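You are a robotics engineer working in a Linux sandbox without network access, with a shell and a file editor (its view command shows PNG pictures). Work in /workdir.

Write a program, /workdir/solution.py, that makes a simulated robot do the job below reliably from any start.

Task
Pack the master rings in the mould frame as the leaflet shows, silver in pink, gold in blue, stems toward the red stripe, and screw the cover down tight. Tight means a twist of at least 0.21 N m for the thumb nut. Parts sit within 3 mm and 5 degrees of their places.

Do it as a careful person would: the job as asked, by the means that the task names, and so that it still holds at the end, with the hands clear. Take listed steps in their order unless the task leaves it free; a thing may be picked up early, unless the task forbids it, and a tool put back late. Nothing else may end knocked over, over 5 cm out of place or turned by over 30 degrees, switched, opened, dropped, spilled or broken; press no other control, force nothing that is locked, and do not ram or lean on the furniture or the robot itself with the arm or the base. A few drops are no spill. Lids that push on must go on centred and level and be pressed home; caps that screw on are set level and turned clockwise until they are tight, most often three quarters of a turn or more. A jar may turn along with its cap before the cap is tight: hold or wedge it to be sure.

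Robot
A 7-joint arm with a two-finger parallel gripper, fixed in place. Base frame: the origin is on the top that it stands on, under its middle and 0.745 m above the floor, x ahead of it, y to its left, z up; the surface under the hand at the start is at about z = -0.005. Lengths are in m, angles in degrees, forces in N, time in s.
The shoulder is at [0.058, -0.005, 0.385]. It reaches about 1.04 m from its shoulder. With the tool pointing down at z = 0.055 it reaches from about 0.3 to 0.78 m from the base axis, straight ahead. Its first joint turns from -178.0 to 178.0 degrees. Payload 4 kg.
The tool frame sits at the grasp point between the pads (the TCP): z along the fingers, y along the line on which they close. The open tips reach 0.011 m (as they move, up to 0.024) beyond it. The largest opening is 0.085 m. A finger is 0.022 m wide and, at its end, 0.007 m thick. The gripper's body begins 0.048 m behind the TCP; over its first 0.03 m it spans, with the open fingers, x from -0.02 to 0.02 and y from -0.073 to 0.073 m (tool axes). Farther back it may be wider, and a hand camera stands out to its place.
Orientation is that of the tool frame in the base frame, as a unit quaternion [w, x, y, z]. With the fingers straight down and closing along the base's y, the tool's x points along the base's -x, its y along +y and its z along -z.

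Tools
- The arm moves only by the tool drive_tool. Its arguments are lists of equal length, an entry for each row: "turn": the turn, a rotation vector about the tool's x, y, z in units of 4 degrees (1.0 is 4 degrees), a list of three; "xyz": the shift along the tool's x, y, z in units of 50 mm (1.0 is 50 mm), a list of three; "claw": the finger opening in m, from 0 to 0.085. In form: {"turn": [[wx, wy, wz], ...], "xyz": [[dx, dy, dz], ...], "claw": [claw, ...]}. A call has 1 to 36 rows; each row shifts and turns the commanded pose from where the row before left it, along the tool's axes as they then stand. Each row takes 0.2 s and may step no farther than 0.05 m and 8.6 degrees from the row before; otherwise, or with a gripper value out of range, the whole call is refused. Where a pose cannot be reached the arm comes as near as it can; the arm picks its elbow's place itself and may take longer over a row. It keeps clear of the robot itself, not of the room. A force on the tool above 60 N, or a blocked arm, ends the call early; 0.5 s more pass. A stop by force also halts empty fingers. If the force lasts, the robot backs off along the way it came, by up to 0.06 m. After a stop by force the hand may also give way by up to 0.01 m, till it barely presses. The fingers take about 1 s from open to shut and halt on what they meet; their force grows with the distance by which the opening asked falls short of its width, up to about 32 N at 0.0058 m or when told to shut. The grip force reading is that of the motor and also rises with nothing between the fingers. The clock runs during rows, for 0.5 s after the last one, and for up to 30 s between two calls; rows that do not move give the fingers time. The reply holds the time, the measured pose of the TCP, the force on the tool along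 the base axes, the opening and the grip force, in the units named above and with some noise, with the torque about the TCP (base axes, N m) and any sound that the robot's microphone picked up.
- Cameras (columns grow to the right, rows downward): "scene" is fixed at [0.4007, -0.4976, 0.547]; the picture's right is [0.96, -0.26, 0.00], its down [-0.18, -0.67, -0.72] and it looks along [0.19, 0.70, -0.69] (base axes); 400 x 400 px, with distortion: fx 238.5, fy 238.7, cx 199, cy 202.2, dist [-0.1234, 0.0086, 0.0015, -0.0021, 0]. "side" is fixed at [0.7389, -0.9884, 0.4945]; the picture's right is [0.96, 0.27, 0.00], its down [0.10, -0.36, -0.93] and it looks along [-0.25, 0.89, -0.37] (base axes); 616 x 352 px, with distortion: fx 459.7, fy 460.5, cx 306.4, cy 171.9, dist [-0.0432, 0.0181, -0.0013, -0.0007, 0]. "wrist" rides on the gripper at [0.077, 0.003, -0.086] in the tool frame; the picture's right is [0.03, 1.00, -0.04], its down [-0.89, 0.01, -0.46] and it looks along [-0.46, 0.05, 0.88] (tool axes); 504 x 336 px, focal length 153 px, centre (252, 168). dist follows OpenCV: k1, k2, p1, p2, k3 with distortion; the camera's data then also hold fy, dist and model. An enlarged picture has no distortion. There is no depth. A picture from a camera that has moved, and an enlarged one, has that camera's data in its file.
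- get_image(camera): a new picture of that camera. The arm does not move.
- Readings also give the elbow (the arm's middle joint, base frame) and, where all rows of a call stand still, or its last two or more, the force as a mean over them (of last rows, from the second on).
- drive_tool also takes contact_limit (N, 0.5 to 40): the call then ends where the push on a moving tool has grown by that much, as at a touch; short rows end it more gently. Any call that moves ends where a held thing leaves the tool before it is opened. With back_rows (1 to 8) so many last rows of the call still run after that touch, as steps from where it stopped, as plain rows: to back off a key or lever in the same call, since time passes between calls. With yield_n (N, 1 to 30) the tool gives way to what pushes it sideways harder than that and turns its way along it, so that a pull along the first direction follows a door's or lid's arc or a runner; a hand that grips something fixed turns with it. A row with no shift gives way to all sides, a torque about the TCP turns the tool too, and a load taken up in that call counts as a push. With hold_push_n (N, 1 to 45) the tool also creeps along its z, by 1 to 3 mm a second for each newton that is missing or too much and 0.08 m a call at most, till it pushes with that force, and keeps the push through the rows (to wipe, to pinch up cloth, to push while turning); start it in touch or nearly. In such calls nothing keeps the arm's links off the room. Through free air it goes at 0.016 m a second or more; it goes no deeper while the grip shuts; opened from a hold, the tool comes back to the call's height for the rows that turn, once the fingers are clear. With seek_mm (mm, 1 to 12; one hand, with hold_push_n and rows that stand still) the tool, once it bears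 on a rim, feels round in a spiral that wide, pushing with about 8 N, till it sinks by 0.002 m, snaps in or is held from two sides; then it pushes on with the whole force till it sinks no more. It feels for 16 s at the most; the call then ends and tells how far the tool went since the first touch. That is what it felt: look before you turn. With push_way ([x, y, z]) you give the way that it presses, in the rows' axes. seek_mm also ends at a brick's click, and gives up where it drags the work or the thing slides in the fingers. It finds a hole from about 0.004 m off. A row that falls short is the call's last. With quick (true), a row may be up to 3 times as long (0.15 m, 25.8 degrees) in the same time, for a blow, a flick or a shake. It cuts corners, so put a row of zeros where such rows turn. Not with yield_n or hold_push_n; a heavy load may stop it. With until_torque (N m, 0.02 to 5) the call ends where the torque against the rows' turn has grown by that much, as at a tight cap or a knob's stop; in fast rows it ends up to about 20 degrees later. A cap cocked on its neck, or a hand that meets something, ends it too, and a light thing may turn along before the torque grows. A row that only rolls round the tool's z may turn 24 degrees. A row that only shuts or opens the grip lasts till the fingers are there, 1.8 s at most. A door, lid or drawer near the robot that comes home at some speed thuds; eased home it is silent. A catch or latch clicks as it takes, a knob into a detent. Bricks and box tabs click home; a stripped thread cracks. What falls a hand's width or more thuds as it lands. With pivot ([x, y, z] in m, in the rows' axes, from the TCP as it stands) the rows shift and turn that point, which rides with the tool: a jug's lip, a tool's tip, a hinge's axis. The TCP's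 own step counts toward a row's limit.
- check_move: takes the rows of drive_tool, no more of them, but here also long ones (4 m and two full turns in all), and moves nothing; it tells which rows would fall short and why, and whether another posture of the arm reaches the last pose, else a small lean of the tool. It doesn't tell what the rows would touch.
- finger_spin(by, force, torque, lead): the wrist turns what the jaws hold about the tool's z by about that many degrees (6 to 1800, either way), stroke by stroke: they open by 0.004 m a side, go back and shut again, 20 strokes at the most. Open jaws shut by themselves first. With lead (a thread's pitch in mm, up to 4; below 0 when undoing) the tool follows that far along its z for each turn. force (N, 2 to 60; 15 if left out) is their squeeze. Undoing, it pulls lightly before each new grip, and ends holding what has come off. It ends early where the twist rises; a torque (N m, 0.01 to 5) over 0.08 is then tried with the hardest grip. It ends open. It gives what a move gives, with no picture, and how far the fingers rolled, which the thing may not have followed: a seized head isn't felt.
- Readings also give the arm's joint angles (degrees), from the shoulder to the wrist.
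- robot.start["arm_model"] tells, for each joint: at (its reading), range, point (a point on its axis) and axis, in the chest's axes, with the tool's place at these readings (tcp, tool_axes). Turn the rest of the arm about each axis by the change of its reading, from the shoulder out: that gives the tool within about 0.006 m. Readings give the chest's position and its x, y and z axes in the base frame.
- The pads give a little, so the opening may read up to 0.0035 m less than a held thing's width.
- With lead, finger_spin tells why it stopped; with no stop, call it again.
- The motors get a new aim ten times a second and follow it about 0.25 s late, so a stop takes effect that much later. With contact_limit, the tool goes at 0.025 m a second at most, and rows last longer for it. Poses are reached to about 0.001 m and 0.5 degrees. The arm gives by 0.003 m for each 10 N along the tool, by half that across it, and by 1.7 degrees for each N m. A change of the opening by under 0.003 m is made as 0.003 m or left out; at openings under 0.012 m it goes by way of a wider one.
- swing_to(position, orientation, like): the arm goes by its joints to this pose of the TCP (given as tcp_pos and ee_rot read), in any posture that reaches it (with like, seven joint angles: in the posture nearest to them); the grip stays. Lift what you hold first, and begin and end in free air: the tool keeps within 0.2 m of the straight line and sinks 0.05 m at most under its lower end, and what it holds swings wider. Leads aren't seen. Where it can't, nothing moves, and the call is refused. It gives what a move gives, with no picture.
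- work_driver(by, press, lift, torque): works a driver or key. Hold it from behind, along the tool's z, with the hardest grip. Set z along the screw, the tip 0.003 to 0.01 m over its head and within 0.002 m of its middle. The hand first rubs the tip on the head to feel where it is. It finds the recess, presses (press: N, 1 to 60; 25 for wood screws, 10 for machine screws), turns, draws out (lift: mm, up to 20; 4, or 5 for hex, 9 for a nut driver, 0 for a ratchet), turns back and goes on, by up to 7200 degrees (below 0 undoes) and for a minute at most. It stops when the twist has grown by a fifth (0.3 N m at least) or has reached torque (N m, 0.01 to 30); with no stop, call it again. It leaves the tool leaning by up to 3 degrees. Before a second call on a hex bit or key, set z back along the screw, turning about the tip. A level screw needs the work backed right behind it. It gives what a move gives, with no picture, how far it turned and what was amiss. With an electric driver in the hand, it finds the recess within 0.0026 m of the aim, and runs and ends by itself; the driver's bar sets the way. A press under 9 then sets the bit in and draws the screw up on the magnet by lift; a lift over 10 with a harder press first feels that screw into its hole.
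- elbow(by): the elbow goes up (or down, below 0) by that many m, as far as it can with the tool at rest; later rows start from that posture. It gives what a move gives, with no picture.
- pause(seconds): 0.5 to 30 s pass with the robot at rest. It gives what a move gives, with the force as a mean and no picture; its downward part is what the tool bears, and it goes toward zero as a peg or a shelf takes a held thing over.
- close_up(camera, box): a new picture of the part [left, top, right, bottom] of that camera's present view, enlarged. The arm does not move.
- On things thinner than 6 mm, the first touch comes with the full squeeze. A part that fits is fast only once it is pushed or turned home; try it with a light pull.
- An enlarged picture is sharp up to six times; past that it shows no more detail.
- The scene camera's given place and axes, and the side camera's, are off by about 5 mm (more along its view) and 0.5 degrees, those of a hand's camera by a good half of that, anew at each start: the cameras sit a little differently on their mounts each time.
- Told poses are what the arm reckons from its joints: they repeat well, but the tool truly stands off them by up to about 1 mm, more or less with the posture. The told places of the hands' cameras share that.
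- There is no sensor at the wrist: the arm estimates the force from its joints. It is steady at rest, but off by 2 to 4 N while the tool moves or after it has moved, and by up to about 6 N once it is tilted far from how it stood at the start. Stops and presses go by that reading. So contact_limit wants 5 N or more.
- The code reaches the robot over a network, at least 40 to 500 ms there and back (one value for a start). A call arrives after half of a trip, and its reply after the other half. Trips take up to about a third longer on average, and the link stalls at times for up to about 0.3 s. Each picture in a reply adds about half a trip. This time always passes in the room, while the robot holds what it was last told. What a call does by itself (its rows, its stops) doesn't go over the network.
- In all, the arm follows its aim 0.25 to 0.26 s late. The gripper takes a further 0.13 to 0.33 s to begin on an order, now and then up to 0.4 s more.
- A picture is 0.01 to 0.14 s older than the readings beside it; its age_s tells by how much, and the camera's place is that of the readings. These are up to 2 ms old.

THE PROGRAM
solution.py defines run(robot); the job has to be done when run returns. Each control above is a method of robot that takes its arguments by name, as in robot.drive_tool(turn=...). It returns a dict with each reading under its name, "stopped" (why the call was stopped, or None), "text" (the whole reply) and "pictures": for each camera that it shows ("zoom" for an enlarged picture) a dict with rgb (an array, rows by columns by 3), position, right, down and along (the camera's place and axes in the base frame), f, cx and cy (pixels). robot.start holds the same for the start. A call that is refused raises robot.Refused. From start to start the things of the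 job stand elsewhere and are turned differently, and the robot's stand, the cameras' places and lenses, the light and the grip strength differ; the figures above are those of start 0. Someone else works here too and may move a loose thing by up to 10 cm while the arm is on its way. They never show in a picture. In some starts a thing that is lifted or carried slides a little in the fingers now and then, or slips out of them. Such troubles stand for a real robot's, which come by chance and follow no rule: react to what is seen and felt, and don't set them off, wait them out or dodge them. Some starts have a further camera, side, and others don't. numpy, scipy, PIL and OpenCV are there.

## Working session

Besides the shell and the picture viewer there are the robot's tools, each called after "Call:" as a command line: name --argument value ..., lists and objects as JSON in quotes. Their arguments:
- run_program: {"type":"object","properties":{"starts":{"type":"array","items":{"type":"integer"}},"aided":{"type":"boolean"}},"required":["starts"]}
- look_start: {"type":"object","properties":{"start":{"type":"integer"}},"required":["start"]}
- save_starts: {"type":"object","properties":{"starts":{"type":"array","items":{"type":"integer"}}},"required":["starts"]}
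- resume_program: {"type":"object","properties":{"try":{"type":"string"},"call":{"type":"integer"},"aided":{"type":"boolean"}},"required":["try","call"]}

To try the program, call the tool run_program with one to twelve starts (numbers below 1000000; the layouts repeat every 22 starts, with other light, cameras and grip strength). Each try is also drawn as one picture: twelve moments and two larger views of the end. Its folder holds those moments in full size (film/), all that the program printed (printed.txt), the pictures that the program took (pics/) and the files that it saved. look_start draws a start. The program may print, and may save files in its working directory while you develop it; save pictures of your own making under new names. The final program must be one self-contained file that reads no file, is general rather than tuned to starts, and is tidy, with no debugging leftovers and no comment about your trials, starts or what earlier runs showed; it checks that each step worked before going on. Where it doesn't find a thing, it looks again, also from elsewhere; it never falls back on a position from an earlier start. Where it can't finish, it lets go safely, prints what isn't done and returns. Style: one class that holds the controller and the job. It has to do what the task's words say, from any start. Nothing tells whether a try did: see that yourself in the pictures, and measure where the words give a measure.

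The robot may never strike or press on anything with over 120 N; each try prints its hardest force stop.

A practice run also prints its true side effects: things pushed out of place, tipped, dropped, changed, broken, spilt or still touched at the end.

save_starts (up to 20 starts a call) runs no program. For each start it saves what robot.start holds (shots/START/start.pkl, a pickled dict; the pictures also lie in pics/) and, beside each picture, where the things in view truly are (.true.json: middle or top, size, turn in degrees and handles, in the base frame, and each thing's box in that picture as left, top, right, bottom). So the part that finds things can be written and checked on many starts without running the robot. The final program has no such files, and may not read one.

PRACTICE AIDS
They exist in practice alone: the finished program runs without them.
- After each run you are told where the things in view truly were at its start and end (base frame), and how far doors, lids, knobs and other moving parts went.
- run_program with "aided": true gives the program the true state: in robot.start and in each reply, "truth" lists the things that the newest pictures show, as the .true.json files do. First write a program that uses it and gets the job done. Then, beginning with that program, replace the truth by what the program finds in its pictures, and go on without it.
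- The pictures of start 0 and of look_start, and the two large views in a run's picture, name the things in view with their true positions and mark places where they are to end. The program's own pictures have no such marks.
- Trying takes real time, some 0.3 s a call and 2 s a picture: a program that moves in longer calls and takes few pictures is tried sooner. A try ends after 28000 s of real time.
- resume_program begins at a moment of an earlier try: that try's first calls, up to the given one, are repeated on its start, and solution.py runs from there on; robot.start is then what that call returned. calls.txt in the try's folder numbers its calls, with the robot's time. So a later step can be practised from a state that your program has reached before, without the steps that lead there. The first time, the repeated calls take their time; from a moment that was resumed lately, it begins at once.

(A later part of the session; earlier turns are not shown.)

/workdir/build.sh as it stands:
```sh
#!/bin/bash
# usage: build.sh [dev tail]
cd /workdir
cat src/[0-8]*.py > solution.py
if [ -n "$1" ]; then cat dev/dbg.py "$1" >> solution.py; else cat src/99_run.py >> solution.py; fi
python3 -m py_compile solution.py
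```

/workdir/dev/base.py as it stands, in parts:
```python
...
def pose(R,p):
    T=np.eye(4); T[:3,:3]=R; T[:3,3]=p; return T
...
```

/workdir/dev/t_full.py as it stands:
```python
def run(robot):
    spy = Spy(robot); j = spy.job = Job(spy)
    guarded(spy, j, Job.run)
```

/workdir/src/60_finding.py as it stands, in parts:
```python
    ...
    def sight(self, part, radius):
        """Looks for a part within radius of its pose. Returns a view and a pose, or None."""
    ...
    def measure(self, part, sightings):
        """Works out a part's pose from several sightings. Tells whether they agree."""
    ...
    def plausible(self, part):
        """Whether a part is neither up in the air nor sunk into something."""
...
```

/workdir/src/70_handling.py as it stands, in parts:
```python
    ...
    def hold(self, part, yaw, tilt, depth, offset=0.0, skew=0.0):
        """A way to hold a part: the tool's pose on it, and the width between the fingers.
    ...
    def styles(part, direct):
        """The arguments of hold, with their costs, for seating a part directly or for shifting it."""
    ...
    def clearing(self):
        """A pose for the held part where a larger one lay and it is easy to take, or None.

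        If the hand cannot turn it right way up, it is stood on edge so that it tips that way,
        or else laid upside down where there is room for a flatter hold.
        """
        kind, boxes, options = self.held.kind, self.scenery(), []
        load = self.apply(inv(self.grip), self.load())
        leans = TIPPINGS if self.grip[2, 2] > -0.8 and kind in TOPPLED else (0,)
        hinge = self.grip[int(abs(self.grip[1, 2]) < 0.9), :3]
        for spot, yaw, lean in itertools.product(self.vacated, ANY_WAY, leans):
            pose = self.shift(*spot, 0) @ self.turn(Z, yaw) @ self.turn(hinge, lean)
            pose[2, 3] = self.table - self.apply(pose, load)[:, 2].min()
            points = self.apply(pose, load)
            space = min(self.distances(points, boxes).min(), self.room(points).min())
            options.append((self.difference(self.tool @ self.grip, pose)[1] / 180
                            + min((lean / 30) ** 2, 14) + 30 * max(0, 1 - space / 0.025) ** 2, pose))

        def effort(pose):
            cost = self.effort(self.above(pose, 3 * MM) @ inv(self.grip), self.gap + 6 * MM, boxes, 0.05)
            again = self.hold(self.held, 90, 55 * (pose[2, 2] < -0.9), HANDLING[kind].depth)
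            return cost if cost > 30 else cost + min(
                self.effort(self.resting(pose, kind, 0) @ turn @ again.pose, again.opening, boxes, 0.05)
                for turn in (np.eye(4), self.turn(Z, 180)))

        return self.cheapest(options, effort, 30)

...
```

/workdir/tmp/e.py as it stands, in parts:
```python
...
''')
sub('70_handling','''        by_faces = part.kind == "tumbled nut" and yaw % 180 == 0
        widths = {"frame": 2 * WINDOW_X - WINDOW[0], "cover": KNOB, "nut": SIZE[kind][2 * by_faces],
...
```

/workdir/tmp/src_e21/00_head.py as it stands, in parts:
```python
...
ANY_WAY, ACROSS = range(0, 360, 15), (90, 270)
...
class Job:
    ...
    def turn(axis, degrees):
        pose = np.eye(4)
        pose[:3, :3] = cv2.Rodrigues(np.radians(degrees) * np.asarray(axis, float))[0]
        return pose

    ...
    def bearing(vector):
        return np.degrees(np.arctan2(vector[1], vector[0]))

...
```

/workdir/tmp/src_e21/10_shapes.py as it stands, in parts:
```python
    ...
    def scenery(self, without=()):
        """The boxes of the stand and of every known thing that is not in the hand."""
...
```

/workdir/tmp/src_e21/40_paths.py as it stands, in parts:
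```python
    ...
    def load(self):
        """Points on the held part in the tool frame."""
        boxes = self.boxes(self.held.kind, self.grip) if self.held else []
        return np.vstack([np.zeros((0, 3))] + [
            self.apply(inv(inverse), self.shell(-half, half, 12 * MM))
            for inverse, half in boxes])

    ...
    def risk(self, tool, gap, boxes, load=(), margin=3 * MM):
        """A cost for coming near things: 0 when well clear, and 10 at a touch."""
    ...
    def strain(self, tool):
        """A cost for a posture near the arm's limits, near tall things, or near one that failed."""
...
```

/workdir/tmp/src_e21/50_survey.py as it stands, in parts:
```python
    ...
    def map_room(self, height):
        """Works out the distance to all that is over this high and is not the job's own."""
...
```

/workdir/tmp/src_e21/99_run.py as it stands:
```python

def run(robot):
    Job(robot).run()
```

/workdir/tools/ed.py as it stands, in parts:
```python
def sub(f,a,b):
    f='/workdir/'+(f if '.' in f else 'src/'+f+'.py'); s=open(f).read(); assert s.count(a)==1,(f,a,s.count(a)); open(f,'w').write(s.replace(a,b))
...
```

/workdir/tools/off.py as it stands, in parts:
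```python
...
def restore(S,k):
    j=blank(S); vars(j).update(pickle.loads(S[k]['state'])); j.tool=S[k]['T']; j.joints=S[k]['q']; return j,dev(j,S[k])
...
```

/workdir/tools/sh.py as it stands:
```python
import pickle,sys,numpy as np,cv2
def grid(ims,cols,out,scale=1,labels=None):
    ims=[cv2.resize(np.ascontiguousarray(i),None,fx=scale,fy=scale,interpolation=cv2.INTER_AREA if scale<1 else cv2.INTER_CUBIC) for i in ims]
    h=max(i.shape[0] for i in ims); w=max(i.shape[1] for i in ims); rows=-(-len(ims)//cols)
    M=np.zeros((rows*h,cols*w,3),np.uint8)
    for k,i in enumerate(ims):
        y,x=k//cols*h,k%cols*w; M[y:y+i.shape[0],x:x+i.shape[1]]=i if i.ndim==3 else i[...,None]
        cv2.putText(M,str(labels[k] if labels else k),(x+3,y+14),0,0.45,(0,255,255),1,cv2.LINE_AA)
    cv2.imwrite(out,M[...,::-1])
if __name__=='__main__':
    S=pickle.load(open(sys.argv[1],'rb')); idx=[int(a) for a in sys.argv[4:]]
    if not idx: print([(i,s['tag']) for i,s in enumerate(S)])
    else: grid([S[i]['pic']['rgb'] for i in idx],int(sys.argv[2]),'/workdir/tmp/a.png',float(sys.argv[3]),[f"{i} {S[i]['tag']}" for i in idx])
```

```bash
cd /workdir && cat src/00_head.py src/40_paths.py
```

```text
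"""Packs two master rings in a double mould frame and screws the cover down."""
import itertools
from collections import namedtuple
from types import SimpleNamespace

import cv2
import numpy as np
from numpy.linalg import inv, norm
from scipy import fft, ndimage
from scipy.spatial.transform import Rotation

MM = 1e-3
X, Y, Z = np.eye(3)
DOWN = np.diag([1.0, -1.0, -1.0, 1.0])

# The parts' proportions in mm; their common scale is measured on the base.
# A part's origin is the middle of its top face, and its -y faces the stripe.
SIZE = {
    "base": (184.0, 120.0, 13.0),
    "frame": (170.4, 92.9, 18.4),
    "cover": (170.4, 92.9, 4.6),
    "bed": (44.6, 69.8, 11.5),
    "upturned bed": (44.6, 69.8, 11.5),
    "pad": (44.5, 69.7, 6.6),
    "ring": (22.0, 22.0, 6.0),
    "standing ring": (6.0, 22.0, 22.0),
    "pin": (7.4, 7.4, 38.6),
    "lying pin": (7.4, 38.6, 7.4),
    "nut": (28.2, 28.2, 14.5),
    "tumbled nut": (28.2, 28.2, 14.5),
    "upturned nut": (28.2, 28.2, 9.7),
    "block": (164.6, 42.8, 15.5),
}
STUD_X, STUD_HEIGHT = 75.6, 41.0
PIN_Y, PIN_END, HOLE_DEPTH = 36.9, 5.7, 7.4
WINDOW_X, WINDOW = 31.5, (45.7, 70.9)
RECESS_Y, RECESS, RECESS_DEPTH = 11.5, 23.7, 6.0
STEM, STEM_WIDTH, STEM_HOLDS = 38.7, 2.6, (-19, -25, -31)
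RING_REST = ((-58.0, -19.0, 0.0), (58.0, 19.0, 8.0))
KNOB, KNOB_HEIGHT = 23.0, 21.5
HEAD_HEIGHT, HUB, BORE, MOUTH = 9.7, 17.3, 8.0, 9.0
ROUND, KEYED = ("pin", "nut", "tumbled nut", "upturned nut"), ("bed", "ring", "standing ring")
# How the parts that come to stand on edge may lean, in degrees about their x and y.
ON_EDGE = {"tumbled nut": [(0, y) for y in range(0, 181, 18)],
           "standing ring": [(0, 0), (0, 40), (0, -40), (25, 15), (25, -15), (25, 50), (25, -50)]}
RUBBER, SUNK = ("bed", "upturned bed", "pad"), ("bed", "ring", "pad")
# Half the width of the bright line along a shiny part.
GLEAM = {"ring": 1.1, "lying pin": 1.7}
# What a part may become by a fall.
TOPPLED = {"pin": ("lying pin", "pin"), "nut": ("tumbled nut", "upturned nut"),
           "bed": ("bed", "upturned bed"), "ring": ("ring", "standing ring")}
STOCK = {"base": 1, "frame": 1, "cover": 1, "nut": 2, "bed": 2, "pad": 2, "ring": 2, "block": 1, "pin": 2}
# How high the tops of the parts that wait on rests are over the table.
RAISED = {"pad": 19.0, "ring": 26.0, "pin": 42.0}

# How each kind is held: the turns of the hand on it, the fingers' offsets along it, how deep
# they take it, and the greatest tilt of the hand for seating it (degrees and mm).
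Handling = namedtuple("Handling", "yaws offsets depth tilt")
ANY_WAY, ACROSS = range(0, 360, 15), (90, 270)
HANDLING = {
    "pin": Handling(ANY_WAY, (0,), 12.0, 50),
    "lying pin": Handling(ACROSS, (10, -10), 5.2, 65),
    "frame": Handling(ACROSS, (0,), 15.0, 40),
    "bed": Handling(ACROSS, (0, 8, -8, 15, -15), 4.5, 25),
    "upturned bed": Handling(ACROSS, (15, -15), 9.0, -1),
    "ring": Handling(ACROSS, (0,), 3.9, 15),
    "standing ring": Handling(ACROSS, (0, 6), 10.0, -1),
    "pad": Handling(ACROSS, (0, 8, -8, 15, -15), 3.3, 10),
    "cover": Handling(ANY_WAY, (0,), 15.0, 40),
    "nut": Handling(ANY_WAY, (0,), 9.0, 50),
    "tumbled nut": Handling(ACROSS, (5, -6), 12.0, -1),
    "upturned nut": Handling(ANY_WAY, (0,), 7.0, -1),
}
# How high over its seat a part meets the mould, and how near it has to get to be let go (mm).
ENTRY = {"pin": (HOLE_DEPTH, 2.5), "frame": (STUD_HEIGHT, 5.0), "bed": (18.4, 15.0),
         "ring": (RECESS_DEPTH, 5.8), "pad": (6.9, 5.4), "cover": (22.6, 4.0), "nut": (9.0, 4.0)}
# Where a part is tried in turn: mm from its seat, in a direction from the fingers' width.
NUDGES = [(distance, direction + side)
          for distance, direction in ((0, 0), (0.8, 0), (0.7, 90), (1.8, 0), (1.5, 60), (1.5, 120), (3, 0), (4.3, 0))
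          for side in (0, 180)]
PITCH, NUT_TRAVEL = 1.25, 9.0
# How a fallen part may lean, in degrees about its x and y.
LEANS = ((0, 0), (15, 0), (-15, 0), (0, 12), (0, -12))
# How far from upright a part may be let go, in degrees.
TIPPINGS = (0, 25, -25, 50, -50, 70, -70, 90, -90, 180)
# How a held part may have slid: along the fingers' width and down (mm), and round (degrees).
SLIDES = [*itertools.product((0,), (0, 2, 4, 6, 8, 11), (0, 6, -6, 12, -12, 20, -20)),
          *itertools.product((3, -3, 6, -6), (0,), (0,))]
STROKE_STEP = 8.25
SEATED = 1.1 * MM
TIGHT = 0.21
ATTEMPTS = 12

# The leaflet's order: each part's kind and colour, and its seat on the base in mm.
STEPS = (
    ("pin", None, (0, PIN_Y, 31.2)), ("pin", None, (0, -PIN_Y, 31.2)),
    ("frame", None, (0, 0, 18.4)),
    ("bed", "pink", (-WINDOW_X, 0, 11.5)), ("bed", "blue", (WINDOW_X, 0, 11.5)),
    ("ring", "silver", (-WINDOW_X, RECESS_Y, 11.5)), ("ring", "gold", (WINDOW_X, RECESS_Y, 11.5)),
    ("pad", "pink", (-WINDOW_X, 0, 18.1)), ("pad", "blue", (WINDOW_X, 0, 18.1)),
    ("cover", None, (0, 0, 23.0)),
    ("nut", None, (STUD_X, 0, 37.5)), ("nut", None, (-STUD_X, 0, 37.5)),
)

# The robot's own measures in m.
NARROW, OPEN = 0.0125, 0.085
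SHOULDER = np.array([0.06, 0.0, 0.385])
UPPER_ARM, FOREARM, WRIST = 0.4208, 0.3144, 0.3095
NEAREST, FARTHEST = 0.252, 0.728
STAND = (((-0.095, -0.125, 0.06), (0.118, 0.214, 0.1)),
         ((0.015, -0.045, 0.1), (0.105, 0.045, 0.3)),
         ((-0.095, 0.125, 0.1), (-0.03, 0.195, 1.0)))
ELBOW_FENCE = (((1, 0, 0), 0.11), ((1, -0.6, 0), 0.04))

# The grid on which the room is mapped.
CELL, CORNER, CELLS = 0.01, np.array([-0.6, -1.2, -0.04]), (190, 240, 56)


class Job:
    """The controller and the job."""

    class Trouble(Exception):
        """A step did not work out."""

    def __init__(self, robot):
        self.robot = robot
        self.tool = self.joints = self.gap = self.reply = None
        self.base = self.held = self.grip = self.width = None
        self.note(robot.start)
        self.claw = OPEN
        model, chest = robot.start["arm_model"], self.shift(*robot.start["chest position"])
        chest[:3, :3] = np.transpose(robot.start["chest axes"])
        tool = self.shift(*model["tcp"])
        tool[:3, :3] = Rotation.from_matrix(np.transpose(model["tool_axes"])).as_matrix()
        self.arm = SimpleNamespace(
            at=np.array(model["at"]), limits=np.add(model["range"], (1, -1)).T,
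            points=self.apply(chest, model["point"]), axes=model["axis"] @ chest[:3, :3].T,
            tool=chest @ tool)
        self.lens = self.develop(robot.start["pictures"]["wrist"])
        self.mount = inv(self.tool) @ self.lens.told
        self.correction = np.eye(4)
        self.unit, self.table = MM, -5 * MM
        self.parts, self.rests, self.vacated, self.unreached = [], [], [], []
        self.heights = self.field = None
        self.skins = {}
        self.steps, self.faults = list(STEPS), []

    # ------------------------------------------------------------ geometry

    @staticmethod
    def turn(axis, degrees):
        pose = np.eye(4)
        pose[:3, :3] = cv2.Rodrigues(np.radians(degrees) * np.asarray(axis, float))[0]
        return pose

    @staticmethod
    def shift(x, y, z):
        pose = np.eye(4)
        pose[:3, 3] = x, y, z
        return pose

    @classmethod
    def motion(cls, step):
        """The pose for a shift in mm and a rotation vector in degrees."""
        return cls.shift(*np.multiply(step[:3], MM)) @ cls.turn(step[3:6], 1.0)

    @staticmethod
    def apply(pose, points):
        return np.asarray(points) @ pose[:3, :3].T + pose[:3, 3]

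    @staticmethod
    def rotation_vector(pose):
        return Rotation.from_matrix(pose[:3, :3]).as_rotvec(degrees=True)

    @staticmethod
    def bearing(vector):
        return np.degrees(np.arctan2(vector[1], vector[0]))

    @staticmethod
    def wrap(degrees):
        return (degrees + 180.0) % 360.0 - 180.0

    @classmethod
    def difference(cls, first, second):
        """The distance in m and the angle in degrees between two poses."""
        step = inv(first) @ second
        return norm(step[:3, 3]), norm(cls.rotation_vector(step))

    @classmethod
    def attitude(cls, heading, tilt, roll):
        """The tool pointing down and by tilt toward a heading, its camera side rolled from it."""
        return cls.turn(Z, heading) @ cls.turn(Y, -tilt) @ cls.turn(Z, roll) @ DOWN

    @classmethod
    def above(cls, pose, height):
        return cls.shift(0, 0, height) @ pose

    @classmethod
    def backed(cls, tool, distance):
        """The tool raised within the plane between its fingers."""
        way = Z - tool[:3, 1] * tool[2, 1]
        return cls.shift(*distance * way / norm(way)) @ tool

    @classmethod
    def box(cls, pose, low, high):
        """A box as its inverse pose and its half sizes."""
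        low, high = np.asarray(low, float), np.asarray(high, float)
        return inv(pose @ cls.shift(*(low + high) / 2)), np.abs(high - low) / 2

    # --------------------------------------------------------------- paths

    @staticmethod
    def cheapest(options, extra, limit=np.inf):
        """Of (cost, option) pairs, the option whose cost and extra cost add up to the least."""
        chosen = None
        for cost, option in sorted(options, key=lambda pair: pair[0]):
            if cost >= limit:
                break
            cost += extra(option)
            if cost < limit:
                limit, chosen = cost, option
        return chosen

    @staticmethod
    def shell(low, high, pitch):
        """Points all over the faces of a box."""
        ticks = [np.linspace(a, b, int(abs(b - a) / pitch) + 2) for a, b in zip(low, high)]
        points = np.stack(np.meshgrid(*ticks), axis=-1).reshape(-1, 3)
        return points[np.any((points == low) | (points == high), axis=1)]

    def skin(self, gap):
        """Points on the hand in the tool frame, and the margin that each needs."""
        key = round(gap, 3)
        if key not in self.skins:
            spans = self.hand_spans(key)
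            ends = np.vstack([self.shell(*span, 6 * MM) for span in spans[:8]] + [
                self.shell((*low[:2], high[2]), high, 2.5 * MM) for low, high in spans[:2]])
            body = np.vstack([self.shell(*span, 20 * MM) for span in spans[8:]])
            self.skins[key] = np.vstack([ends, body]), np.repeat([0, 4 * MM], [len(ends), len(body)])
        return self.skins[key]

    def load(self):
        """Points on the held part in the tool frame."""
        boxes = self.boxes(self.held.kind, self.grip) if self.held else []
        return np.vstack([np.zeros((0, 3))] + [
            self.apply(inv(inverse), self.shell(-half, half, 12 * MM))
            for inverse, half in boxes])

    def distances(self, points, boxes):
        """How far each point is from the nearest box, as far as that is little."""
        least = np.full(len(points), np.inf)
        for inverse, half in boxes:
            beyond = np.abs(self.apply(inverse, points)) - half
            least = np.minimum(least, np.maximum(np.maximum(*beyond.T[:2]), beyond[:, 2]))
        return least

    def room(self, points):
        """How far each point is from the tall things in the room."""
        return ndimage.map_coordinates(self.field, ((points - CORNER) / CELL - 0.5).T, order=1,
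                                       mode="nearest")

    def risk(self, tool, gap, boxes, load=(), margin=3 * MM):
        """A cost for coming near things: 0 when well clear, and 10 at a touch."""
        points, margins = self.skin(gap)
        points = self.apply(tool, np.vstack([points, *load]))
        margins = np.pad(margins, (0, len(points) - len(margins)))
        near = (np.minimum(self.distances(points, boxes), points[:, 2] - self.table) - margins).min()
        far = self.room(points).min() - margin
        closeness = np.clip(1 - near / margin, 0, 2)
        return 10 * (closeness ** 2 * max(1, closeness) + 2 * max(0, 1 - far / 0.04) ** 3)

    def strain(self, tool):
        """A cost for a posture near the arm's limits, near tall things, or near one that failed."""
        joints = self.posture(tool)
        if joints is None:
            return np.inf
        span = norm(self.wrist(tool))
        forearm = np.linspace(*self.chain(joints)[1][[3, 5]], 12)
        failures = sum(np.less(self.difference(tool, goal), (0.1, 25)).all() for goal in self.unreached)
        flex, roll = np.abs(joints[5:])
        return (max(0, span - 0.7, 0.28 - span) / 0.015 + max(0, flex - 100, -joints[1]) / 5
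                + max(0, roll - 135) / 10 + max(0, roll - 160) / 3 + 8 * failures
                + 10 * max(0, 2 - self.room(forearm).min() / 0.05) ** 2)

    def way_up(self, pose, height, boxes, load):
        """Waypoints from a pose to where the hand and its load are this high over the table."""
        lowest = self.apply(pose, np.vstack([self.skin(self.gap)[0], load]))[:, 2].min()
        options = []
        for distance, heading in [(0, 0), *itertools.product((0.04, 0.08, 0.12), range(0, 360, 30))]:
            aside = self.shift(*self.turn(Z, heading)[:3, 0] * distance) @ pose
            top = self.above(aside, max(0, self.table + height - lowest))
            wrist = self.wrist(top)
            reach = np.sqrt(max(0.09, (FARTHEST - 2 * MM) ** 2 - wrist[2] ** 2))
            top[:2, 3] -= wrist[:2] * max(0, 1 - reach / norm(wrist[:2]))
            options.append((100 * distance, (aside, top)))

        def danger(way):
            if any(self.posture(stop) is None for stop in way if not np.allclose(stop, pose)):
                return np.inf
            return sum(self.risk(tool, self.gap, boxes, [load], 8 * MM)
                       for tool in self.between(pose, way[0], 0.02) + self.between(*way, 0.02))

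        return self.cheapest(options, danger)

    def travel(self, goal):
        if not self.try_travel(goal):
            raise self.Trouble("there is no clear way")

    def try_travel(self, goal):
        """Goes to a pose in free air by the lowest clear way. Tells whether there was one."""
        boxes, load = self.scenery(), self.load()

        def danger(tools):
            return max(self.risk(tool, self.gap, boxes, [load], 8 * MM) for tool in tools)

        allowed = danger([self.tool, goal]) + 0.2
        distance, angle = self.difference(self.tool, goal)
        straight = self.between(self.tool, goal, 0.015)
        if (distance < 0.25 and angle < 12 and danger(straight) < allowed
                and all(np.isfinite(self.strain(tool)) for tool in straight)):
            self.arrive(goal, self.move(goal))
            return True
        routes = []
        for height in np.arange(0.075, 0.45, 0.04):
            out, back = (self.way_up(pose, height, boxes, load) for pose in (self.tool, goal))
            if out is None or back is None:
                continue
            start, end = self.reach(out[1], self.joints, False), self.posture(back[1])
            if end is None:
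                continue
            start = self.joints if start is None else start
            arms = [self.chain(joints) for joints in np.linspace(start, end, 50)]
            forearms = np.vstack([np.linspace(*points[[3, 5]], 12) for _, points, _ in arms])
            cost = danger([arm[0] for arm in arms]) + max(0, 0.1 - self.room(forearms).min()) * 100
            routes.append((cost, out, end, back))
            if cost < 0.05:
                break
        if not routes or min(route[0] for route in routes) > allowed + 2:
            return False
        _, out, end, back = min(routes, key=lambda route: route[0])
        self.arrive(goal, self.follow(self.between(self.tool, out[0]) + self.between(*out))
                    or self.swing(end)
                    or self.follow(self.between(self.tool, back[0]) + self.between(back[0], goal)))
        return True

    def arrive(self, goal, stopped):
        distance, angle = self.difference(self.tool, goal)
        if stopped or distance > 8 * MM or angle > 3:
            self.unreached.append(goal)
            raise self.Trouble(f"the hand did not arrive ({stopped or 'it fell short'})")
```

```bash
cd /workdir && cat src/50_survey.py src/60_finding.py
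```

```text
    # -------------------------------------------------------------- survey

    def rise(self):
        """Takes the hand straight up and in, over whatever may stand on the table."""
        up = self.above(self.tool, max(0, 0.44 - self.tool[2, 3]))
        wrist = self.wrist(up) * (1, 1, 0)
        near = self.shift(*wrist * (0.37 / norm(wrist) - 1)) @ up
        self.follow(self.between(self.tool, up) + self.between(up, near))
        self.lookout(self.bearing(wrist), 0.42, 0.56, 0, 0)

    def lookout(self, heading, radius, height, tilt, roll):
        """Takes the camera to a point of an arc high above the table."""
        pose = (self.shift(*self.polar(heading, radius, height)) @ self.attitude(heading, tilt, roll)
                @ self.shift(*-self.mount[:3, 3]))
        joints = self.posture(pose)
        self.arrive(pose, self.move(pose) if joints is None else self.swing(joints))

    def polar(self, heading, radius, height):
        return SHOULDER * (1, 1, 0) + self.apply(self.turn(Z, heading), (radius, 0, height))

    def sweep(self, headings, tilt, distance, roll=0):
        """Looks from the arc over a band of the table. Returns wide and enlarged views."""
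        wide, close = [], []
        for index, heading in enumerate(headings):
            self.lookout(heading, *((0.48, 0.56), (0.45, 0.53))[index % 2], tilt, roll)
            wide.append(self.look())
            for toward in (heading, 1.45 * heading) if abs(heading) > 45 else (heading,):
                close.append(self.look(self.around(self.polar(toward, distance, 0), 0.22)))
        return wide, close

    def surface_points(self, views, tilt):
        """For each view, the points in space on which its neighbours agree."""
        lens, (width, height) = views[0], views[0].size
        pixels = np.dstack(np.meshgrid(np.arange(width), np.arange(height))).reshape(-1, 2)
        rays = np.column_stack([(pixels - lens.centre) / lens.f, np.ones(len(pixels))])
        free = self.visible(lens, self.apply(self.eye(lens), 0.2 * rays), self.blockers(lens))
        free = ndimage.binary_erosion(free.reshape(height, width), iterations=5)
        matrix = np.array([[lens.f, 0, lens.centre[0]], [0, lens.f, lens.centre[1]], [0, 0, 1]])
        greys = [view.tone.mean(axis=2) for view in views]
        details = [(grey - cv2.GaussianBlur(grey, (0, 0), 3)) * free for grey in greys]
        nearness = np.arange(0.9, 4.5, 0.035)
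        for index, (view, detail) in enumerate(zip(views, details)):
            eye = self.eye(view)
            normal = self.attitude(self.bearing(eye[:3, 3] - SHOULDER), tilt, 0)[:3, 2] @ eye[:3, :3]
            power = cv2.blur(detail ** 2, (7, 7)) + np.float32(0.6 * view.noise) ** 2
            scores = np.zeros((len(nearness), height, width), np.float32)
            for other in sorted(range(len(views)), key=lambda other: abs(other - index))[1:5]:
                step = inv(self.eye(views[other])) @ eye
                for score, near in zip(scores, nearness):
                    mapping = step[:3, :3] + np.outer(step[:3, 3], normal) * near
                    seen = cv2.warpPerspective(
                        details[other], matrix @ mapping @ inv(matrix), (width, height),
                        flags=cv2.INTER_LINEAR | cv2.WARP_INVERSE_MAP)
                    score += np.maximum(0, 2 * cv2.blur(seen * detail, (7, 7))
                                        / (power + cv2.blur(seen ** 2, (7, 7)))) ** 2
            best, top = scores.argmax(axis=0), scores.max(axis=0)
            for level, score in enumerate(scores):
                score[np.abs(best - level) < 7] = 0
            slope = np.hypot(*np.gradient(greys[index]))
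            sure = ((top > 1.4) & (scores.max(axis=0) < 0.7 * top)
                    & (slope > 0.6 * ndimage.maximum_filter(slope, 11))
                    & (slope > view.noise)).ravel()
            depths = 1 / (nearness[best.ravel()[sure]] * (rays[sure] @ normal))
            yield self.apply(eye, rays[sure] * depths[:, None])

    def relief(self, sweeps):
        """The height of what the sweeps show over each cell of the grid, or -1 for nothing."""
        votes, hit = np.zeros(CELLS, np.uint8), np.zeros(CELLS, bool)
        bounds = np.column_stack([CORNER, CORNER + CELL * np.array(CELLS)])
        for points in itertools.chain(*(self.surface_points(*sweep) for sweep in sweeps)):
            counts = np.histogramdd(points, CELLS, bounds)[0]
            hit |= counts > 0
            votes += ndimage.uniform_filter(counts, 3) * 27 > 2.5
        levels = CORNER[2] + CELL * (np.arange(CELLS[2]) + 0.5)
        return np.where(hit & (votes > 1), levels, -1.0).max(axis=2)

    @staticmethod
    def grid():
        """The middles of the cells of the room's plan."""
        return CORNER[:2] + CELL * (np.moveaxis(np.indices(CELLS[:2]), 0, -1) + 0.5)

    def footprint(self, boxes):
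        """How far each cell of the room's plan lies outside the boxes, seen from above."""
        least = np.full(CELLS[:2], np.inf)
        for inverse, half in boxes:
            level = np.full(CELLS[:2], inv(inverse)[2, 3])
            beyond = np.abs(self.apply(inverse, np.dstack([self.grid(), level]))) - half
            least = np.minimum(least, norm(np.maximum(beyond, 0), axis=2))
        return least

    def map_room(self, height):
        """Works out the distance to all that is over this high and is not the job's own."""
        stand, *_ = boxes = self.scenery()
        own = (self.footprint(boxes) < 0.025) & (self.heights < self.table + 0.075)
        self.heights[own | (self.footprint([stand]) < 0.05)] = -1
        seen = self.heights > -1
        outline = cv2.convexHull(np.argwhere(seen.T).astype(np.int32))
        inside = cv2.fillConvexPoly(seen.astype(np.uint8), outline, 1)
        nearest = tuple(ndimage.distance_transform_edt(~seen, return_indices=True)[1])
        # A bare wall shows no depth: expect one behind the outermost raised things.
        wall = ((inside == 0) & (ndimage.maximum_filter(self.heights, 7)[nearest] > 0.03)
                & (norm(self.grid() - SHOULDER[:2], axis=2) > 0.57))
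        tall = np.where(self.heights > self.table + height, self.heights, -1)
        tall = np.where(wall, 1.0, ndimage.grey_closing(tall, 3))
        levels = CORNER[2] + CELL * np.arange(CELLS[2])
        self.field = ndimage.distance_transform_edt(tall[..., None] < levels, CELL)

    def survey(self, roll):
        """Looks over the whole table. Returns the wide views by sweeps, and enlarged views."""
        self.rise()
        near, near_close = self.sweep(np.linspace(68, -65, 10), 0, 0.33, roll)
        far, far_close = self.sweep(np.linspace(-65, 68, 14), 36, 0.73, roll)
        return [(near, 0), (far, 36)], near_close + far_close

    def level(self, kind):
        """The height at which the top of a waiting part is expected."""
        return self.table + RAISED.get(kind, SIZE[kind][2]) * self.unit

    def candidates(self, kind, views, height):
        """The poses at which views seem to show a kind of part, the likeliest first."""
        hits = []
        for view in views:
            middle = np.linalg.solve(self.homography(view, (0, 0), height, 1), [*view.size / 2, 1])
            hits += self.detect(view, kind, np.r_[middle[:2] / middle[2], height], 0.3, most=4)
        groups = []
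        for score, pose in sorted(hits, key=lambda hit: -hit[0]):
            if score < 0.5 or self.room(pose[None, :3, 3])[0] < 0.008:
                continue
            for scores, first in groups:
                if self.difference(first, pose)[0] < 0.015 + 0.2 * self.extent(kind):
                    scores.append(score)
                    break
            else:
                groups.append(([score], pose))
        groups.sort(key=lambda group: -np.dot((group[0] + [0.4, 0.4])[:3], (2, 1, 1)))
        return [pose for _, pose in groups if norm(pose[:2, 3] - SHOULDER[:2]) < 1.0]

    # ------------------------------------------------------------- finding

    def vantage(self, part, attitudes, unlike, distance=0.2, spread=0.42):
        """A tool pose from which a part is seen well, and differently than from other poses."""
        target, boxes, load = part.pose[:3, 3], self.scenery(), self.load()
        if attitudes is None:
            attitudes = [self.attitude(self.bearing(target - SHOULDER), tilt, roll)
                         for tilt in (-15, 0, 15, 30, 45, 60) for roll in range(-135, 136, 45)]
        others = [target - (tool @ self.mount)[:3, 3] for tool in unlike]
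        rays = itertools.product((0.1, -0.2, -0.45), (0, 0.45, -0.45), (1,))
        options = []
        for attitude, ray, times in itertools.product(attitudes, rays, (1, 1.3, 1.7, 2.2)):
            sight, tool = attitude[:3, :3] @ ray / norm(ray), attitude.copy()
            tool[:3, 3] = target - sight * distance * times - attitude[:3, :3] @ self.mount[:3, 3]
            apart = [norm(sight - other / norm(other)) for other in others]
            options.append((2 * times + 8 * (1 + sight[2]) + self.difference(self.tool, tool)[1] / 150
                            + 20 * max(0, spread - min(apart, default=spread)), tool))

        def drawbacks(tool):
            strain = self.strain(tool)
            if np.isinf(strain):
                return strain
            view = self.foresee(tool)
            eye = self.eye(view)[:3, 3]
            model = np.vstack(self.edges(part.kind, self.apply(inv(part.pose), eye) / self.unit))
            seen = self.visible(view, self.apply(part.pose, model[:, :3] * self.unit),
                                self.blockers(view, part))
            screened = self.room(np.linspace(eye, target, 30)[:-3]).min() < 0.015
            low = max(0, self.table + 0.1 - tool[2, 3])
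            return (strain + 8 * (1 - seen.mean()) + 5 * screened + 500 * low
                    + 3 * self.risk(tool, self.gap, boxes, [load], 20 * MM))

        return self.cheapest(options, drawbacks, 30)

    def face(self, part, attitudes=None, unlike=(), **wishes):
        """Goes to a vantage on a part. Tells whether one could be reached."""
        for _ in range(3):
            tool = self.vantage(part, attitudes, unlike, **wishes)
            if tool is None or self.try_travel(tool):
                return tool is not None
            unlike = [*unlike, tool]
        return False

    def sight(self, part, radius):
        """Looks for a part within radius of its pose. Returns a view and a pose, or None."""
        centre, kind = part.pose[:3, 3], part.kind
        view = self.look(self.around(centre, radius + self.extent(kind)))

        def fitted(pose, freedom, reaches, bonus):
            pose = self.fit([(view, pose)], kind, freedom, part, reaches)
            return self.likeness(view, kind, pose, part) + bonus, pose

        def ranked():
            return sorted(hits, key=lambda hit: -hit[0])

        if kind == "lying pin":
            hits = self.detect(view, kind, centre, radius, part, most=5)
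            return next(((view, self.landed(view, pose, part)) for score, pose in hits if score > 0.6), None)
        hits = [fitted(part.pose, (3, 3, part.seat is None, 0, 0, 3), (6, 4, 3, 2), 0.03)]
        if hits[0][0] < 0.9:
            hits += self.detect(view, kind, centre, radius, part, most=5)
        if ranked()[0][0] < 0.9 and part.fallen:
            for (_, pose), (x, y) in itertools.product(hits[:4], LEANS):
                hits.append(fitted(pose @ self.motion((0, 0, 0, x, y, 0)), (9,) * 6,
                                   (12, 8, 6, 4, 3, 2), -0.1))
        for score, pose in ranked():
            colour = self.rubber_colour(*self.tint(view, kind, pose)) if kind in RUBBER else part.colour
            if score > 0.6 and part.colour in (None, colour) and not self.taken(part, view, pose):
                part.colour = colour
                return view, pose
        return None

    def landed(self, view, pose, part):
        """Moves a part along its line of sight to where it rests on something."""
        eye, height = self.eye(view)[:3, 3], SIZE[part.kind][2] * self.unit
        levels = self.table + height + np.linspace(0.03, 0, 61)
        tops = eye + np.outer((levels - eye[2]) / (pose[2, 3] - eye[2]), pose[:3, 3] - eye)
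        borne = self.distances(tops - height * Z, self.scenery([part])) < 0
        return self.shift(*next(iter(tops[borne]), tops[-1]) - pose[:3, 3]) @ pose

    def turns(self, kind, pose):
        """The poses in which a part has the same outline."""
        step = 15 if kind in ROUND else 360 if kind in KEYED else 180
        return [pose @ self.turn(Z, yaw) for yaw in range(0, 360, step)]

    def nearest_turn(self, kind, pose, other):
        return min(self.turns(kind, pose), key=lambda turn: self.difference(turn, other)[1])

    def off_sight(self, view, pose, part):
        """How far a part is from the line of sight to a pose."""
        eye = self.eye(view)[:3, 3]
        ray = (pose[:3, 3] - eye) / norm(pose[:3, 3] - eye)
        return norm(np.cross(part.pose[:3, 3] - eye, ray))

    def taken(self, part, view, pose):
        """Whether what a view shows at a pose is a known thing that looks like the part."""
        twins = self.every("pad" if part.kind == "upturned bed" else part.kind)
        if part.kind == "pin":
            studs = np.multiply([(STUD_X, 0, STUD_HEIGHT), (-STUD_X, 0, STUD_HEIGHT)], self.unit)
            twins += [self.new_part("pin", self.base.pose @ self.shift(*stud)) for stud in studs]
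        return any(other is not part and self.off_sight(view, pose, other) < 0.012 for other in twins)

    def relocate(self, part, pose):
        """Notes a part's new pose; the parts of the mould go along with each other."""
        part.pose = pose
        for other in self.parts:
            if other.seat is not None and part.seat is not None:
                other.pose = pose @ inv(part.seat) @ other.seat

    def measure(self, part, sightings):
        """Works out a part's pose from several sightings. Tells whether they agree."""
        if part.kind == "lying pin":
            part.pose = sightings[-1][1]
            return self.off_sight(*sightings[0], part) < 6 * MM
        if part.kind == "standing ring":
            verdicts = [self.agreement(part, sightings, pose) for _, pose in sightings]
            score, part.pose = max(verdicts, key=lambda verdict: verdict[0])
            return score > 0.7
        tilt = 9 * any(pose[2, 2] < 0.9999 for _, pose in sightings)
        freedom = (9, 9, 9 * (part.seat is None), tilt, tilt, 9)
        self.relocate(part, self.fit(sightings, part.kind, freedom, part, reaches=()))
        return (all(self.off_sight(*sighting, part) < 1.8 * MM for sighting in sightings)
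                and (part.kind != "ring" or part.pose[2, 2] > 0.66))

    def agreement(self, part, sightings, pose):
        """The least likeness in any view of a part that leans as at a pose, and where it is then."""
        kind, views = part.kind, [view for view, _ in sightings]
        pose = self.fit(sightings, kind, (9, 9, 9, 0, 0, 0), part, (), pose)
        pose = self.fit([(view, pose) for view in views], kind, (3, 3, 3, 5, 5, 3), part)
        return min(self.likeness(view, kind, self.fit([(view, pose)], kind, (1, 1, 0, 0, 0, 0), part), part)
                   for view in views), pose

    def inspect(self, part, radius, again=False):
        """Looks at a part from two sides and measures it. Tells whether it is there."""
        sightings, tools = [], [self.tool]
        while len(sightings) < 2 and len(tools) < 3 + len(sightings):
            if not self.face(part, None, tools, distance=max(0.2, 2 * (radius + self.extent(part.kind)))):
                return False
            tools.append(self.tool)
            sighting = self.sight(part, radius)
            if sighting:
                sightings.append(sighting)
                self.relocate(part, sighting[1])
                radius = 0.02
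        if len(sightings) < 2 or not self.measure(part, sightings):
            return False
        if part.kind == "ring":
            part.warmth = np.mean([self.tint(view, "ring", part.pose) @ (1, -1) for view, _ in sightings])
        elif "nut" in part.kind and abs(part.pose[2, 2]) < 0.95:
            part.kind = "tumbled nut"
        elif "nut" in part.kind:
            head = self.apply(part.pose, -Z * HEAD_HEIGHT * self.unit * (part.pose[2, 2] < 0))
            hits = [hit for view, _ in sightings for hit in self.detect(view, "upturned nut", head, 0.01, part)]
            kind = "upturned nut" if any(score > 0.7 for score, _ in hits) else "nut"
            if kind != part.kind:
                part.kind, part.pose = kind, self.shift(*head)
                return not again and self.inspect(part, radius, True)
        return self.plausible(part)

    def plausible(self, part):
        """Whether a part is neither up in the air nor sunk into something."""
        top = part.pose[None, :3, 3]
        foot = top - Z * SIZE[part.kind][2] * self.unit * max(0, part.pose[2, 2])
        if part.kind in ("frame", "cover") and self.distances(top, self.scenery([part]))[0] < -MM:
            return False
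        stand = [self.box(np.eye(4), *STAND[0])]
        return -3 * MM < foot[0, 2] - self.table < 0.06 or abs(self.distances(foot, stand)[0]) < 4 * MM

    @staticmethod
    def new_part(kind, pose):
        return SimpleNamespace(kind=kind, pose=pose, origin=pose, seat=None, fallen=False,
                               colour=None, warmth=0.0, misses=[])

    def find_base(self, views):
        """Finds the base, and measures the parts' scale and the camera's mounting on it."""
        for pose in self.candidates("base", views, self.level("base"))[:3]:
            base, sightings = self.new_part("base", pose), []
            heading = self.bearing(pose[:3, 3] - SHOULDER)
            for roll, distance in ((0, 0.42), (-120, 0.24), (-120, 0.18), (-40, 0.18), (-40, 0.3),
                                   (40, 0.18), (40, 0.18), (120, 0.18), (120, 0.24)):
                attitudes = [self.attitude(heading, tilt, roll) for tilt in (0, 10)]
                lately = [self.tool_in(view) for view, _ in sightings[-3:]]
                if not self.face(base, attitudes, lately, distance=distance, spread=0.8):
                    continue
                view = self.look(self.around(base.pose[:3, 3], 0.125 if sightings else 0.2))
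                hits = [hit for rise in (-0.035, 0, 0.035) for hit in self.detect(
                    view, "base", base.pose[:3, 3] + Z * rise * distance, 0.12)]
                score, seeming = max(hits, key=lambda hit: hit[0], default=(0, None))
                if score > 0.6:
                    if norm((seeming - base.pose)[:2, 3]) > 0.025:
                        sightings = []
                    sightings.append((view, seeming))
                    base.pose = self.above(seeming, pose[2, 3] - seeming[2, 3])
            if len(sightings) > 5 and self.calibrate(base, sightings):
                base.seat, self.base = np.eye(4), base
                self.parts.append(base)
                return
            self.unit, self.correction = MM, np.eye(4)
        raise self.Trouble("the base is not to be seen")

    def calibrate(self, base, sightings):
        def agreed():
            return np.median([self.likeness(view, "base", base.pose) for view, _ in sightings]) > 0.6

        base.pose = self.fit(sightings, "base", (20, 20, 20, 0, 0, 9), calibrate=True)
        if not agreed():
            return False
        sightings = [(view, base.pose) for view, _ in sightings]
        felt = self.above(base.pose, self.probe(base.pose))
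        base.pose = self.fit(sightings, "base", (9, 9, 0, 0, 0, 9), pose=felt, calibrate=True)
        self.table = base.pose[2, 3] - SIZE["base"][2] * self.unit
        return agreed()

    def probe(self, pose, home=False):
        """Feels for a face with the shut fingers, and returns its height over pose.

        With home, a face that stands high is pressed and rubbed in circles till it sinks in.
        """
        boxes, options = self.scenery(self.every("ring") + self.every("pad") + self.every("bed")), []
        for yaw, tilt in itertools.product(range(0, 360, 90), range(-20, 21, 4)):
            tool = pose @ self.attitude(yaw, tilt, 0) @ self.shift(0, 0, -self.tip(0))
            tool = self.above(tool, 0.011 * np.sin(np.radians(abs(tilt))))
            options.append((abs(tilt) / 2 + self.difference(self.tool, tool)[1] / 200, tool))
        tool = self.cheapest(options, lambda tool: self.effort(self.above(tool, 4 * MM), 0, boxes, 0.05))
        if tool is None:
            raise self.Trouble("the mould is out of reach")
        self.travel(self.above(tool, 0.04))
        self.set_claw(0)
        self.feel(self.above(tool, 0.012), 5 * MM, 12)
        heights = [np.inf]
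        for attempt in range(5):
            self.feel(self.above(tool, -0.012), 1 * MM, 6)
            self.rest()
            heights.append(self.tool[2, 3] - tool[2, 3])
            if heights[-1] < SEATED if home else abs(heights[-1] - heights[-2]) < 0.5 * MM:
                break
            if home and 0 < attempt < 4:
                self.follow([self.tool] * 3, hold_push_n=12, seek_mm=5)
            self.lift(4 * MM)
        self.lift(0.04)
        return heights[-1] if home else np.mean(heights[-2:])

    def gather(self, kind, poses, radius):
        """Inspects poses until no part of a kind lacks."""
        for pose in poses:
            part = self.new_part(kind, pose)
            free = kind in ROUND or not any(
                self.lies_on(part, other) for other in self.parts if other.kind not in ROUND)
            if len(self.every(kind)) < STOCK[kind] and free and self.inspect(part, radius):
                self.parts.append(part)

    def lies_on(self, part, other, margin=0.0):
        """Whether a part's middle is within the outline of another."""
        offset = np.abs(self.apply(inv(other.pose), part.pose[:3, 3]))[:2]
        return part is not other and np.all(offset < np.multiply(SIZE[other.kind][:2], self.unit / 2) + margin)

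    def every(self, kind):
        return [part for part in self.parts if part.kind.endswith(kind.split()[-1])]

    def search(self, roll):
        """Surveys the table, and inspects what may be the things that still lack."""
        sweeps, views = self.survey(roll)
        if self.base is None:
            self.heights = self.relief(sweeps)
            self.map_room(0.08)
            self.find_base(views)
            self.heights = self.relief(sweeps)
        for kind, count in STOCK.items():
            if kind != "pin" and len(self.every(kind)) < count:
                self.gather(kind, self.candidates(kind, views, self.level(kind))[:count + 3], 0.03)
        for block in self.every("block"):
            middle = self.shift(*block.pose[:2, 3], self.level("pin"))
            self.gather("pin", [middle] * 4, self.extent("block"))
            if len(self.every("pin")) < 2:
                self.parts = [part for part in self.parts if part is not block]

    def take_stock(self):
        """Finds the base and all the parts, looking again from elsewhere for any that lack."""
        for roll in (0, 25, -25, 0):
            try:
                self.search(roll)
            except self.Trouble:
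                self.lift(0.03)
            lacking = [kind for kind, count in STOCK.items() if len(self.every(kind)) < count]
            if not lacking:
                break
        else:
            raise self.Trouble("not found: " + ", ".join(lacking))
        silver, gold = sorted(self.every("ring"), key=lambda ring: ring.warmth)
        silver.colour, gold.colour = "silver", "gold"
        for part in self.every("ring") + self.every("pad"):
            x, y, height = np.divide(SIZE[part.kind], (2, 2, 1)) * self.unit
            self.rests.append(self.box(part.pose, (-x, -y, self.table - part.pose[2, 3]), (x, y, -height)))
        span = (gold.pose - silver.pose)[:2, 3]
        if norm(span) < 0.08:
            plate = self.shift(*silver.pose[:2, 3] + span / 2, self.table) @ self.turn(Z, self.bearing(span))
            self.rests.append(self.box(plate, *np.multiply(RING_REST, self.unit)))
        self.map_room(0.03)
```

```bash
cd /workdir && export OMP_NUM_THREADS=1 && cat tools/ed.py tools/off.py && python - <<'E'
import sys; sys.path.insert(0,'tools')
from ed import *
sub('70_handling','''        for spot, yaw, lean in itertools.product(self.vacated, ANY_WAY, leans):
''','''        nearby = [self.held.origin[:2, 3] + 0.035 * self.turn(Z, yaw)[:2, 0] for yaw in ANY_WAY[::3]]
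        for spot, yaw, lean in itertools.product(self.vacated or nearby, ANY_WAY, leans):
''')
sub('70_handling','''"""A pose for the held part where a larger one lay and it is easy to take, or None.''','''"""A pose for the held part on a free spot where it is easy to take, or None.''')
E
./build.sh dev/t_full.py; cat > tmp/t2.py <<'E'
import sys; sys.path.insert(0,'/workdir/tools')
from off import *
for run,ks,kind in (('066_start105',(389,390),'tumbled nut'),):
    S=pickle.load(open(f'/workdir/runs/{run}/shots.pkl','rb')); ss=[]
    for k in ks:
        j,v=restore(S,k); j.look=lambda *a:v; part=[p for p in j.parts if p.fallen][0]; ss.append(j.sight(part,.05))
    j.heights=S[0]['heights']; j.map_room(.03)
    print(run,part.kind,j.measure(part,ss),j.plausible(part),part.pose)
    for p in j.parts: print(p.kind,p.pose[:3,3],round(j.bearing(p.pose[:3,0]),1))
    print([ (t['name'],t.get('middle'),t.get('turn')) for t in S[390].get('truth',[]) if 'block' in t['name'] or 'nut' in t['name']])
    here=j.scenery()
    for cost,style in sorted(j.styles(part,False)):
        if style[1]%10==0 and abs(style[1])<=30:
            h=j.hold(part,*style); tool=part.pose@h.pose
            print(round(cost,1),style,round(j.risk(tool,h.opening,here),1),round(j.strain(tool),1),round(j.bearing((-h.grip[2,2],h.grip[0,2]))),round(h.grip[1,2],2))
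E
python tmp/t2.py
```

```text
def sub(f,a,b):
    f='/workdir/'+(f if '.' in f else 'src/'+f+'.py'); s=open(f).read(); assert s.count(a)==1,(f,a,s.count(a)); open(f,'w').write(s.replace(a,b))
def method(f,name,text):
    """replace a whole method"""
    import re
    f='/workdir/'+(f if '.' in f else 'src/'+f+'.py'); s=open(f).read()
    m=re.search(r'(    @\w+\n)?    def '+name+r'\(.*?(?=\n    @|\n    def |\n    # ---|\Z)',s,re.S); assert m,name
    open(f,'w').write(s[:m.start()]+text.strip('\n')+'\n'+s[m.end():] if text else s[:m.start()-1]+s[m.end():])
import sys,glob,pickle,time; sys.path.insert(0,'/workdir/tools')
import numpy as np, cv2
from sh import grid
np.set_printoptions(suppress=True,precision=3,linewidth=180)
ns={}; exec(compile(''.join(open(f).read() for f in sorted(glob.glob('/workdir/src/[0-8]*.py'))),'sol','exec'),ns); globals().update({k:v for k,v in ns.items() if not k.startswith('__')})
def blank(S):
    return Job(SimpleNamespace(start=S[0]['start']))
def restore(S,k):
    j=blank(S); vars(j).update(pickle.loads(S[k]['state'])); j.tool=S[k]['T']; j.joints=S[k]['q']; return j,dev(j,S[k])
def mapim(H,T,sc=2):
    im=cv2.applyColorMap(((H+.04)*700).clip(0,255).astype(np.uint8),cv2.COLORMAP_JET)[...,::-1].copy(); im[H<-.5]=255
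    im=cv2.resize(im[::-1,::-1],None,fx=sc,fy=sc,interpolation=cv2.INTER_NEAREST)
    Q=lambda x,y:(int((1.2-y)*100*sc*16),int((1.3-x)*100*sc*16))
    for t in T:
        a=np.radians(t['yaw']); R=np.array([[np.cos(a),-np.sin(a)],[np.sin(a),np.cos(a)]])
        cv2.polylines(im,[np.array([Q(*(np.array(t['centre'][:2])+R@(np.array(t['size'][:2])/2*s))) for s in ((1,1),(1,-1),(-1,-1),(-1,1))])],True,(0,0,0),1,cv2.LINE_AA,4)
    return im
def dev(j,s):
    j.gap=s['gap']; return j.develop(s['pic'])
def overlay(j,v,kind,pose,im=None,part=None,sc=1):
    if im is None: im=cv2.resize(v.rgb.astype(np.uint8),None,fx=sc,fy=sc,interpolation=cv2.INTER_CUBIC)
    m=j.match_edges(v,kind,pose,j.blockers(v,part),3)
    for u,s,d in zip(j.project(v,j.apply(pose,m.model*j.unit)),m.seen,m.miss):
        if abs(u).max()<2000: cv2.circle(im,tuple((((u+.5)*sc-.5)*16).astype(int)),9,((0,255,0) if d<1.3 else (255,0,0)) if s else (0,0,255),-1,cv2.LINE_AA,4)
    return im
NAME={'base':'mould clamp base','frame':'double mould frame','cover':'cover plate','bed':'rubber bed','pad':'rubber pad','ring':'master ring','pin':'guide pin','nut':'thumb nut','block':'pin block'}
def truths(S):
    out=[]
    for t in S[0]['start']['truth']+[t for s in S for t in s['truth']]:
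        if not any(o['name']==t['name'] and np.allclose(o['centre'],t['centre'],atol=.004) for o in out): out.append(t)
    return out
def txy(t):
    c=np.array(t['centre'][:2])
    if t['name']=='master ring': a=np.radians(t['yaw']); c=c+np.array([-np.sin(a),np.cos(a)])*t['size'][1]*.279
    return c
066_start105 tumbled nut True True [[ 0.002  0.948 -0.318  0.615]
 [ 0.006 -0.318 -0.948  0.362]
 [-1.    -0.    -0.006  0.01 ]
 [ 0.     0.     0.     1.   ]]
base [0.498 0.109 0.007] -175.9
frame [0.498 0.109 0.026] 4.1
cover [0.498 0.109 0.03 ] 4.1
tumbled nut [0.615 0.362 0.01 ] 71.9
nut [0.756 0.418 0.008] 0.0
bed [0.531 0.111 0.019] -175.9
bed [0.466 0.106 0.019] -175.8
pad [0.53  0.112 0.025] -175.9
pad [0.466 0.107 0.025] -175.8
ring [0.532 0.099 0.019] -175.2
ring [0.467 0.094 0.019] -175.8
block [0.689 0.304 0.009] 156.7
pin [0.501 0.071 0.039] 4.1
pin [0.495 0.146 0.039] 19.1
[('thumb nut', None, None), ('thumb nut', None, None), ('pin block', None, None)]
0.2 (90, 0, 12.0, 5, 0) 80.0 0.7 90 0.0
0.2 (270, 0, 12.0, 5, 0) 80.1 0.0 -90 -0.0
0.3 (90, 0, 12.0, -6, 0) 0.0 0.7 90 0.0
0.3 (270, 0, 12.0, -6, 0) 0.8 0.0 -90 -0.0
1.2 (90, 10, 12.5, 5, 0) 56.6 1.7 100 0.0
1.2 (270, 10, 12.5, 5, 0) 80.0 0.0 -80 -0.0
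1.3 (90, 10, 12.5, -6, 0) 0.3 2.4 100 0.0
1.3 (270, 10, 12.5, -6, 0) 0.0 0.0 -80 -0.0
1.9 (90, -10, 12.5, 5, 0) 80.0 0.0 80 0.0
1.9 (270, -10, 12.5, 5, 0) 63.5 0.6 -100 -0.0
2.0 (90, -10, 12.5, -6, 0) 0.0 0.0 80 0.0
2.0 (270, -10, 12.5, -6, 0) 11.0 1.2 -100 -0.0
2.2 (90, 20, 13.0, 5, 0) 20.5 inf 110 0.0
2.2 (270, 20, 13.0, 5, 0) 80.0 0.0 -70 -0.0
2.3 (90, 20, 13.0, -6, 0) 6.4 inf 110 0.0
2.3 (270, 20, 13.0, -6, 0) 0.0 0.0 -70 -0.0
3.2 (90, 30, 13.5, 5, 0) 27.0 inf 120 0.0
3.2 (270, 30, 13.5, 5, 0) 41.8 0.0 -60 -0.0
3.3 (90, 30, 13.5, -6, 0) 18.5 inf 120 0.0
3.3 (270, 30, 13.5, -6, 0) 0.0 0.0 -60 -0.0
3.6 (90, -20, 13.0, 5, 0) 80.0 0.0 70 0.0
3.6 (270, -20, 13.0, 5, 0) 44.4 inf -110 -0.0
3.6 (90, -20, 13.0, -6, 0) 0.0 0.0 70 0.0
3.6 (270, -20, 13.0, -6, 0) 26.6 inf -110 -0.0
5.2 (90, -30, 13.5, 5, 0) 41.8 0.0 60 0.0
5.2 (270, -30, 13.5, 5, 0) 42.5 inf -120 -0.0
5.3 (90, -30, 13.5, -6, 0) 0.0 0.0 60 0.0
5.3 (270, -30, 13.5, -6, 0) 24.8 inf -120 -0.0
8.0 (0, 0, 12.0, 0, 0) 80.2 0.0 180 -1.0
8.0 (180, 0, 12.0, 0, 0) 80.2 0.0 -180 1.0
9.0 (0, 10, 12.5, 0, 0) 80.0 0.4 -170 -1.0
9.0 (180, 10, 12.5, 0, 0) 26.3 0.0 -170 1.0
9.7 (0, -10, 12.5, 0, 0) 26.3 0.0 170 -1.0
9.7 (180, -10, 12.5, 0, 0) 80.0 0.4 170 1.0
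10.0 (0, 20, 13.0, 0, 0) 29.7 inf -160 -1.0
10.0 (180, 20, 13.0, 0, 0) 8.3 0.0 -160 1.0
11.0 (0, 30, 13.5, 0, 0) 13.6 inf -150 -1.0
11.0 (180, 30, 13.5, 0, 0) 6.5 0.0 -150 1.0
11.3 (0, -20, 13.0, 0, 0) 8.3 0.0 160 -1.0
11.3 (180, -20, 13.0, 0, 0) 29.7 inf 160 1.0
13.0 (0, -30, 13.5, 0, 0) 6.5 0.0 150 -1.0
13.0 (180, -30, 13.5, 0, 0) 13.6 inf 150 1.0
```

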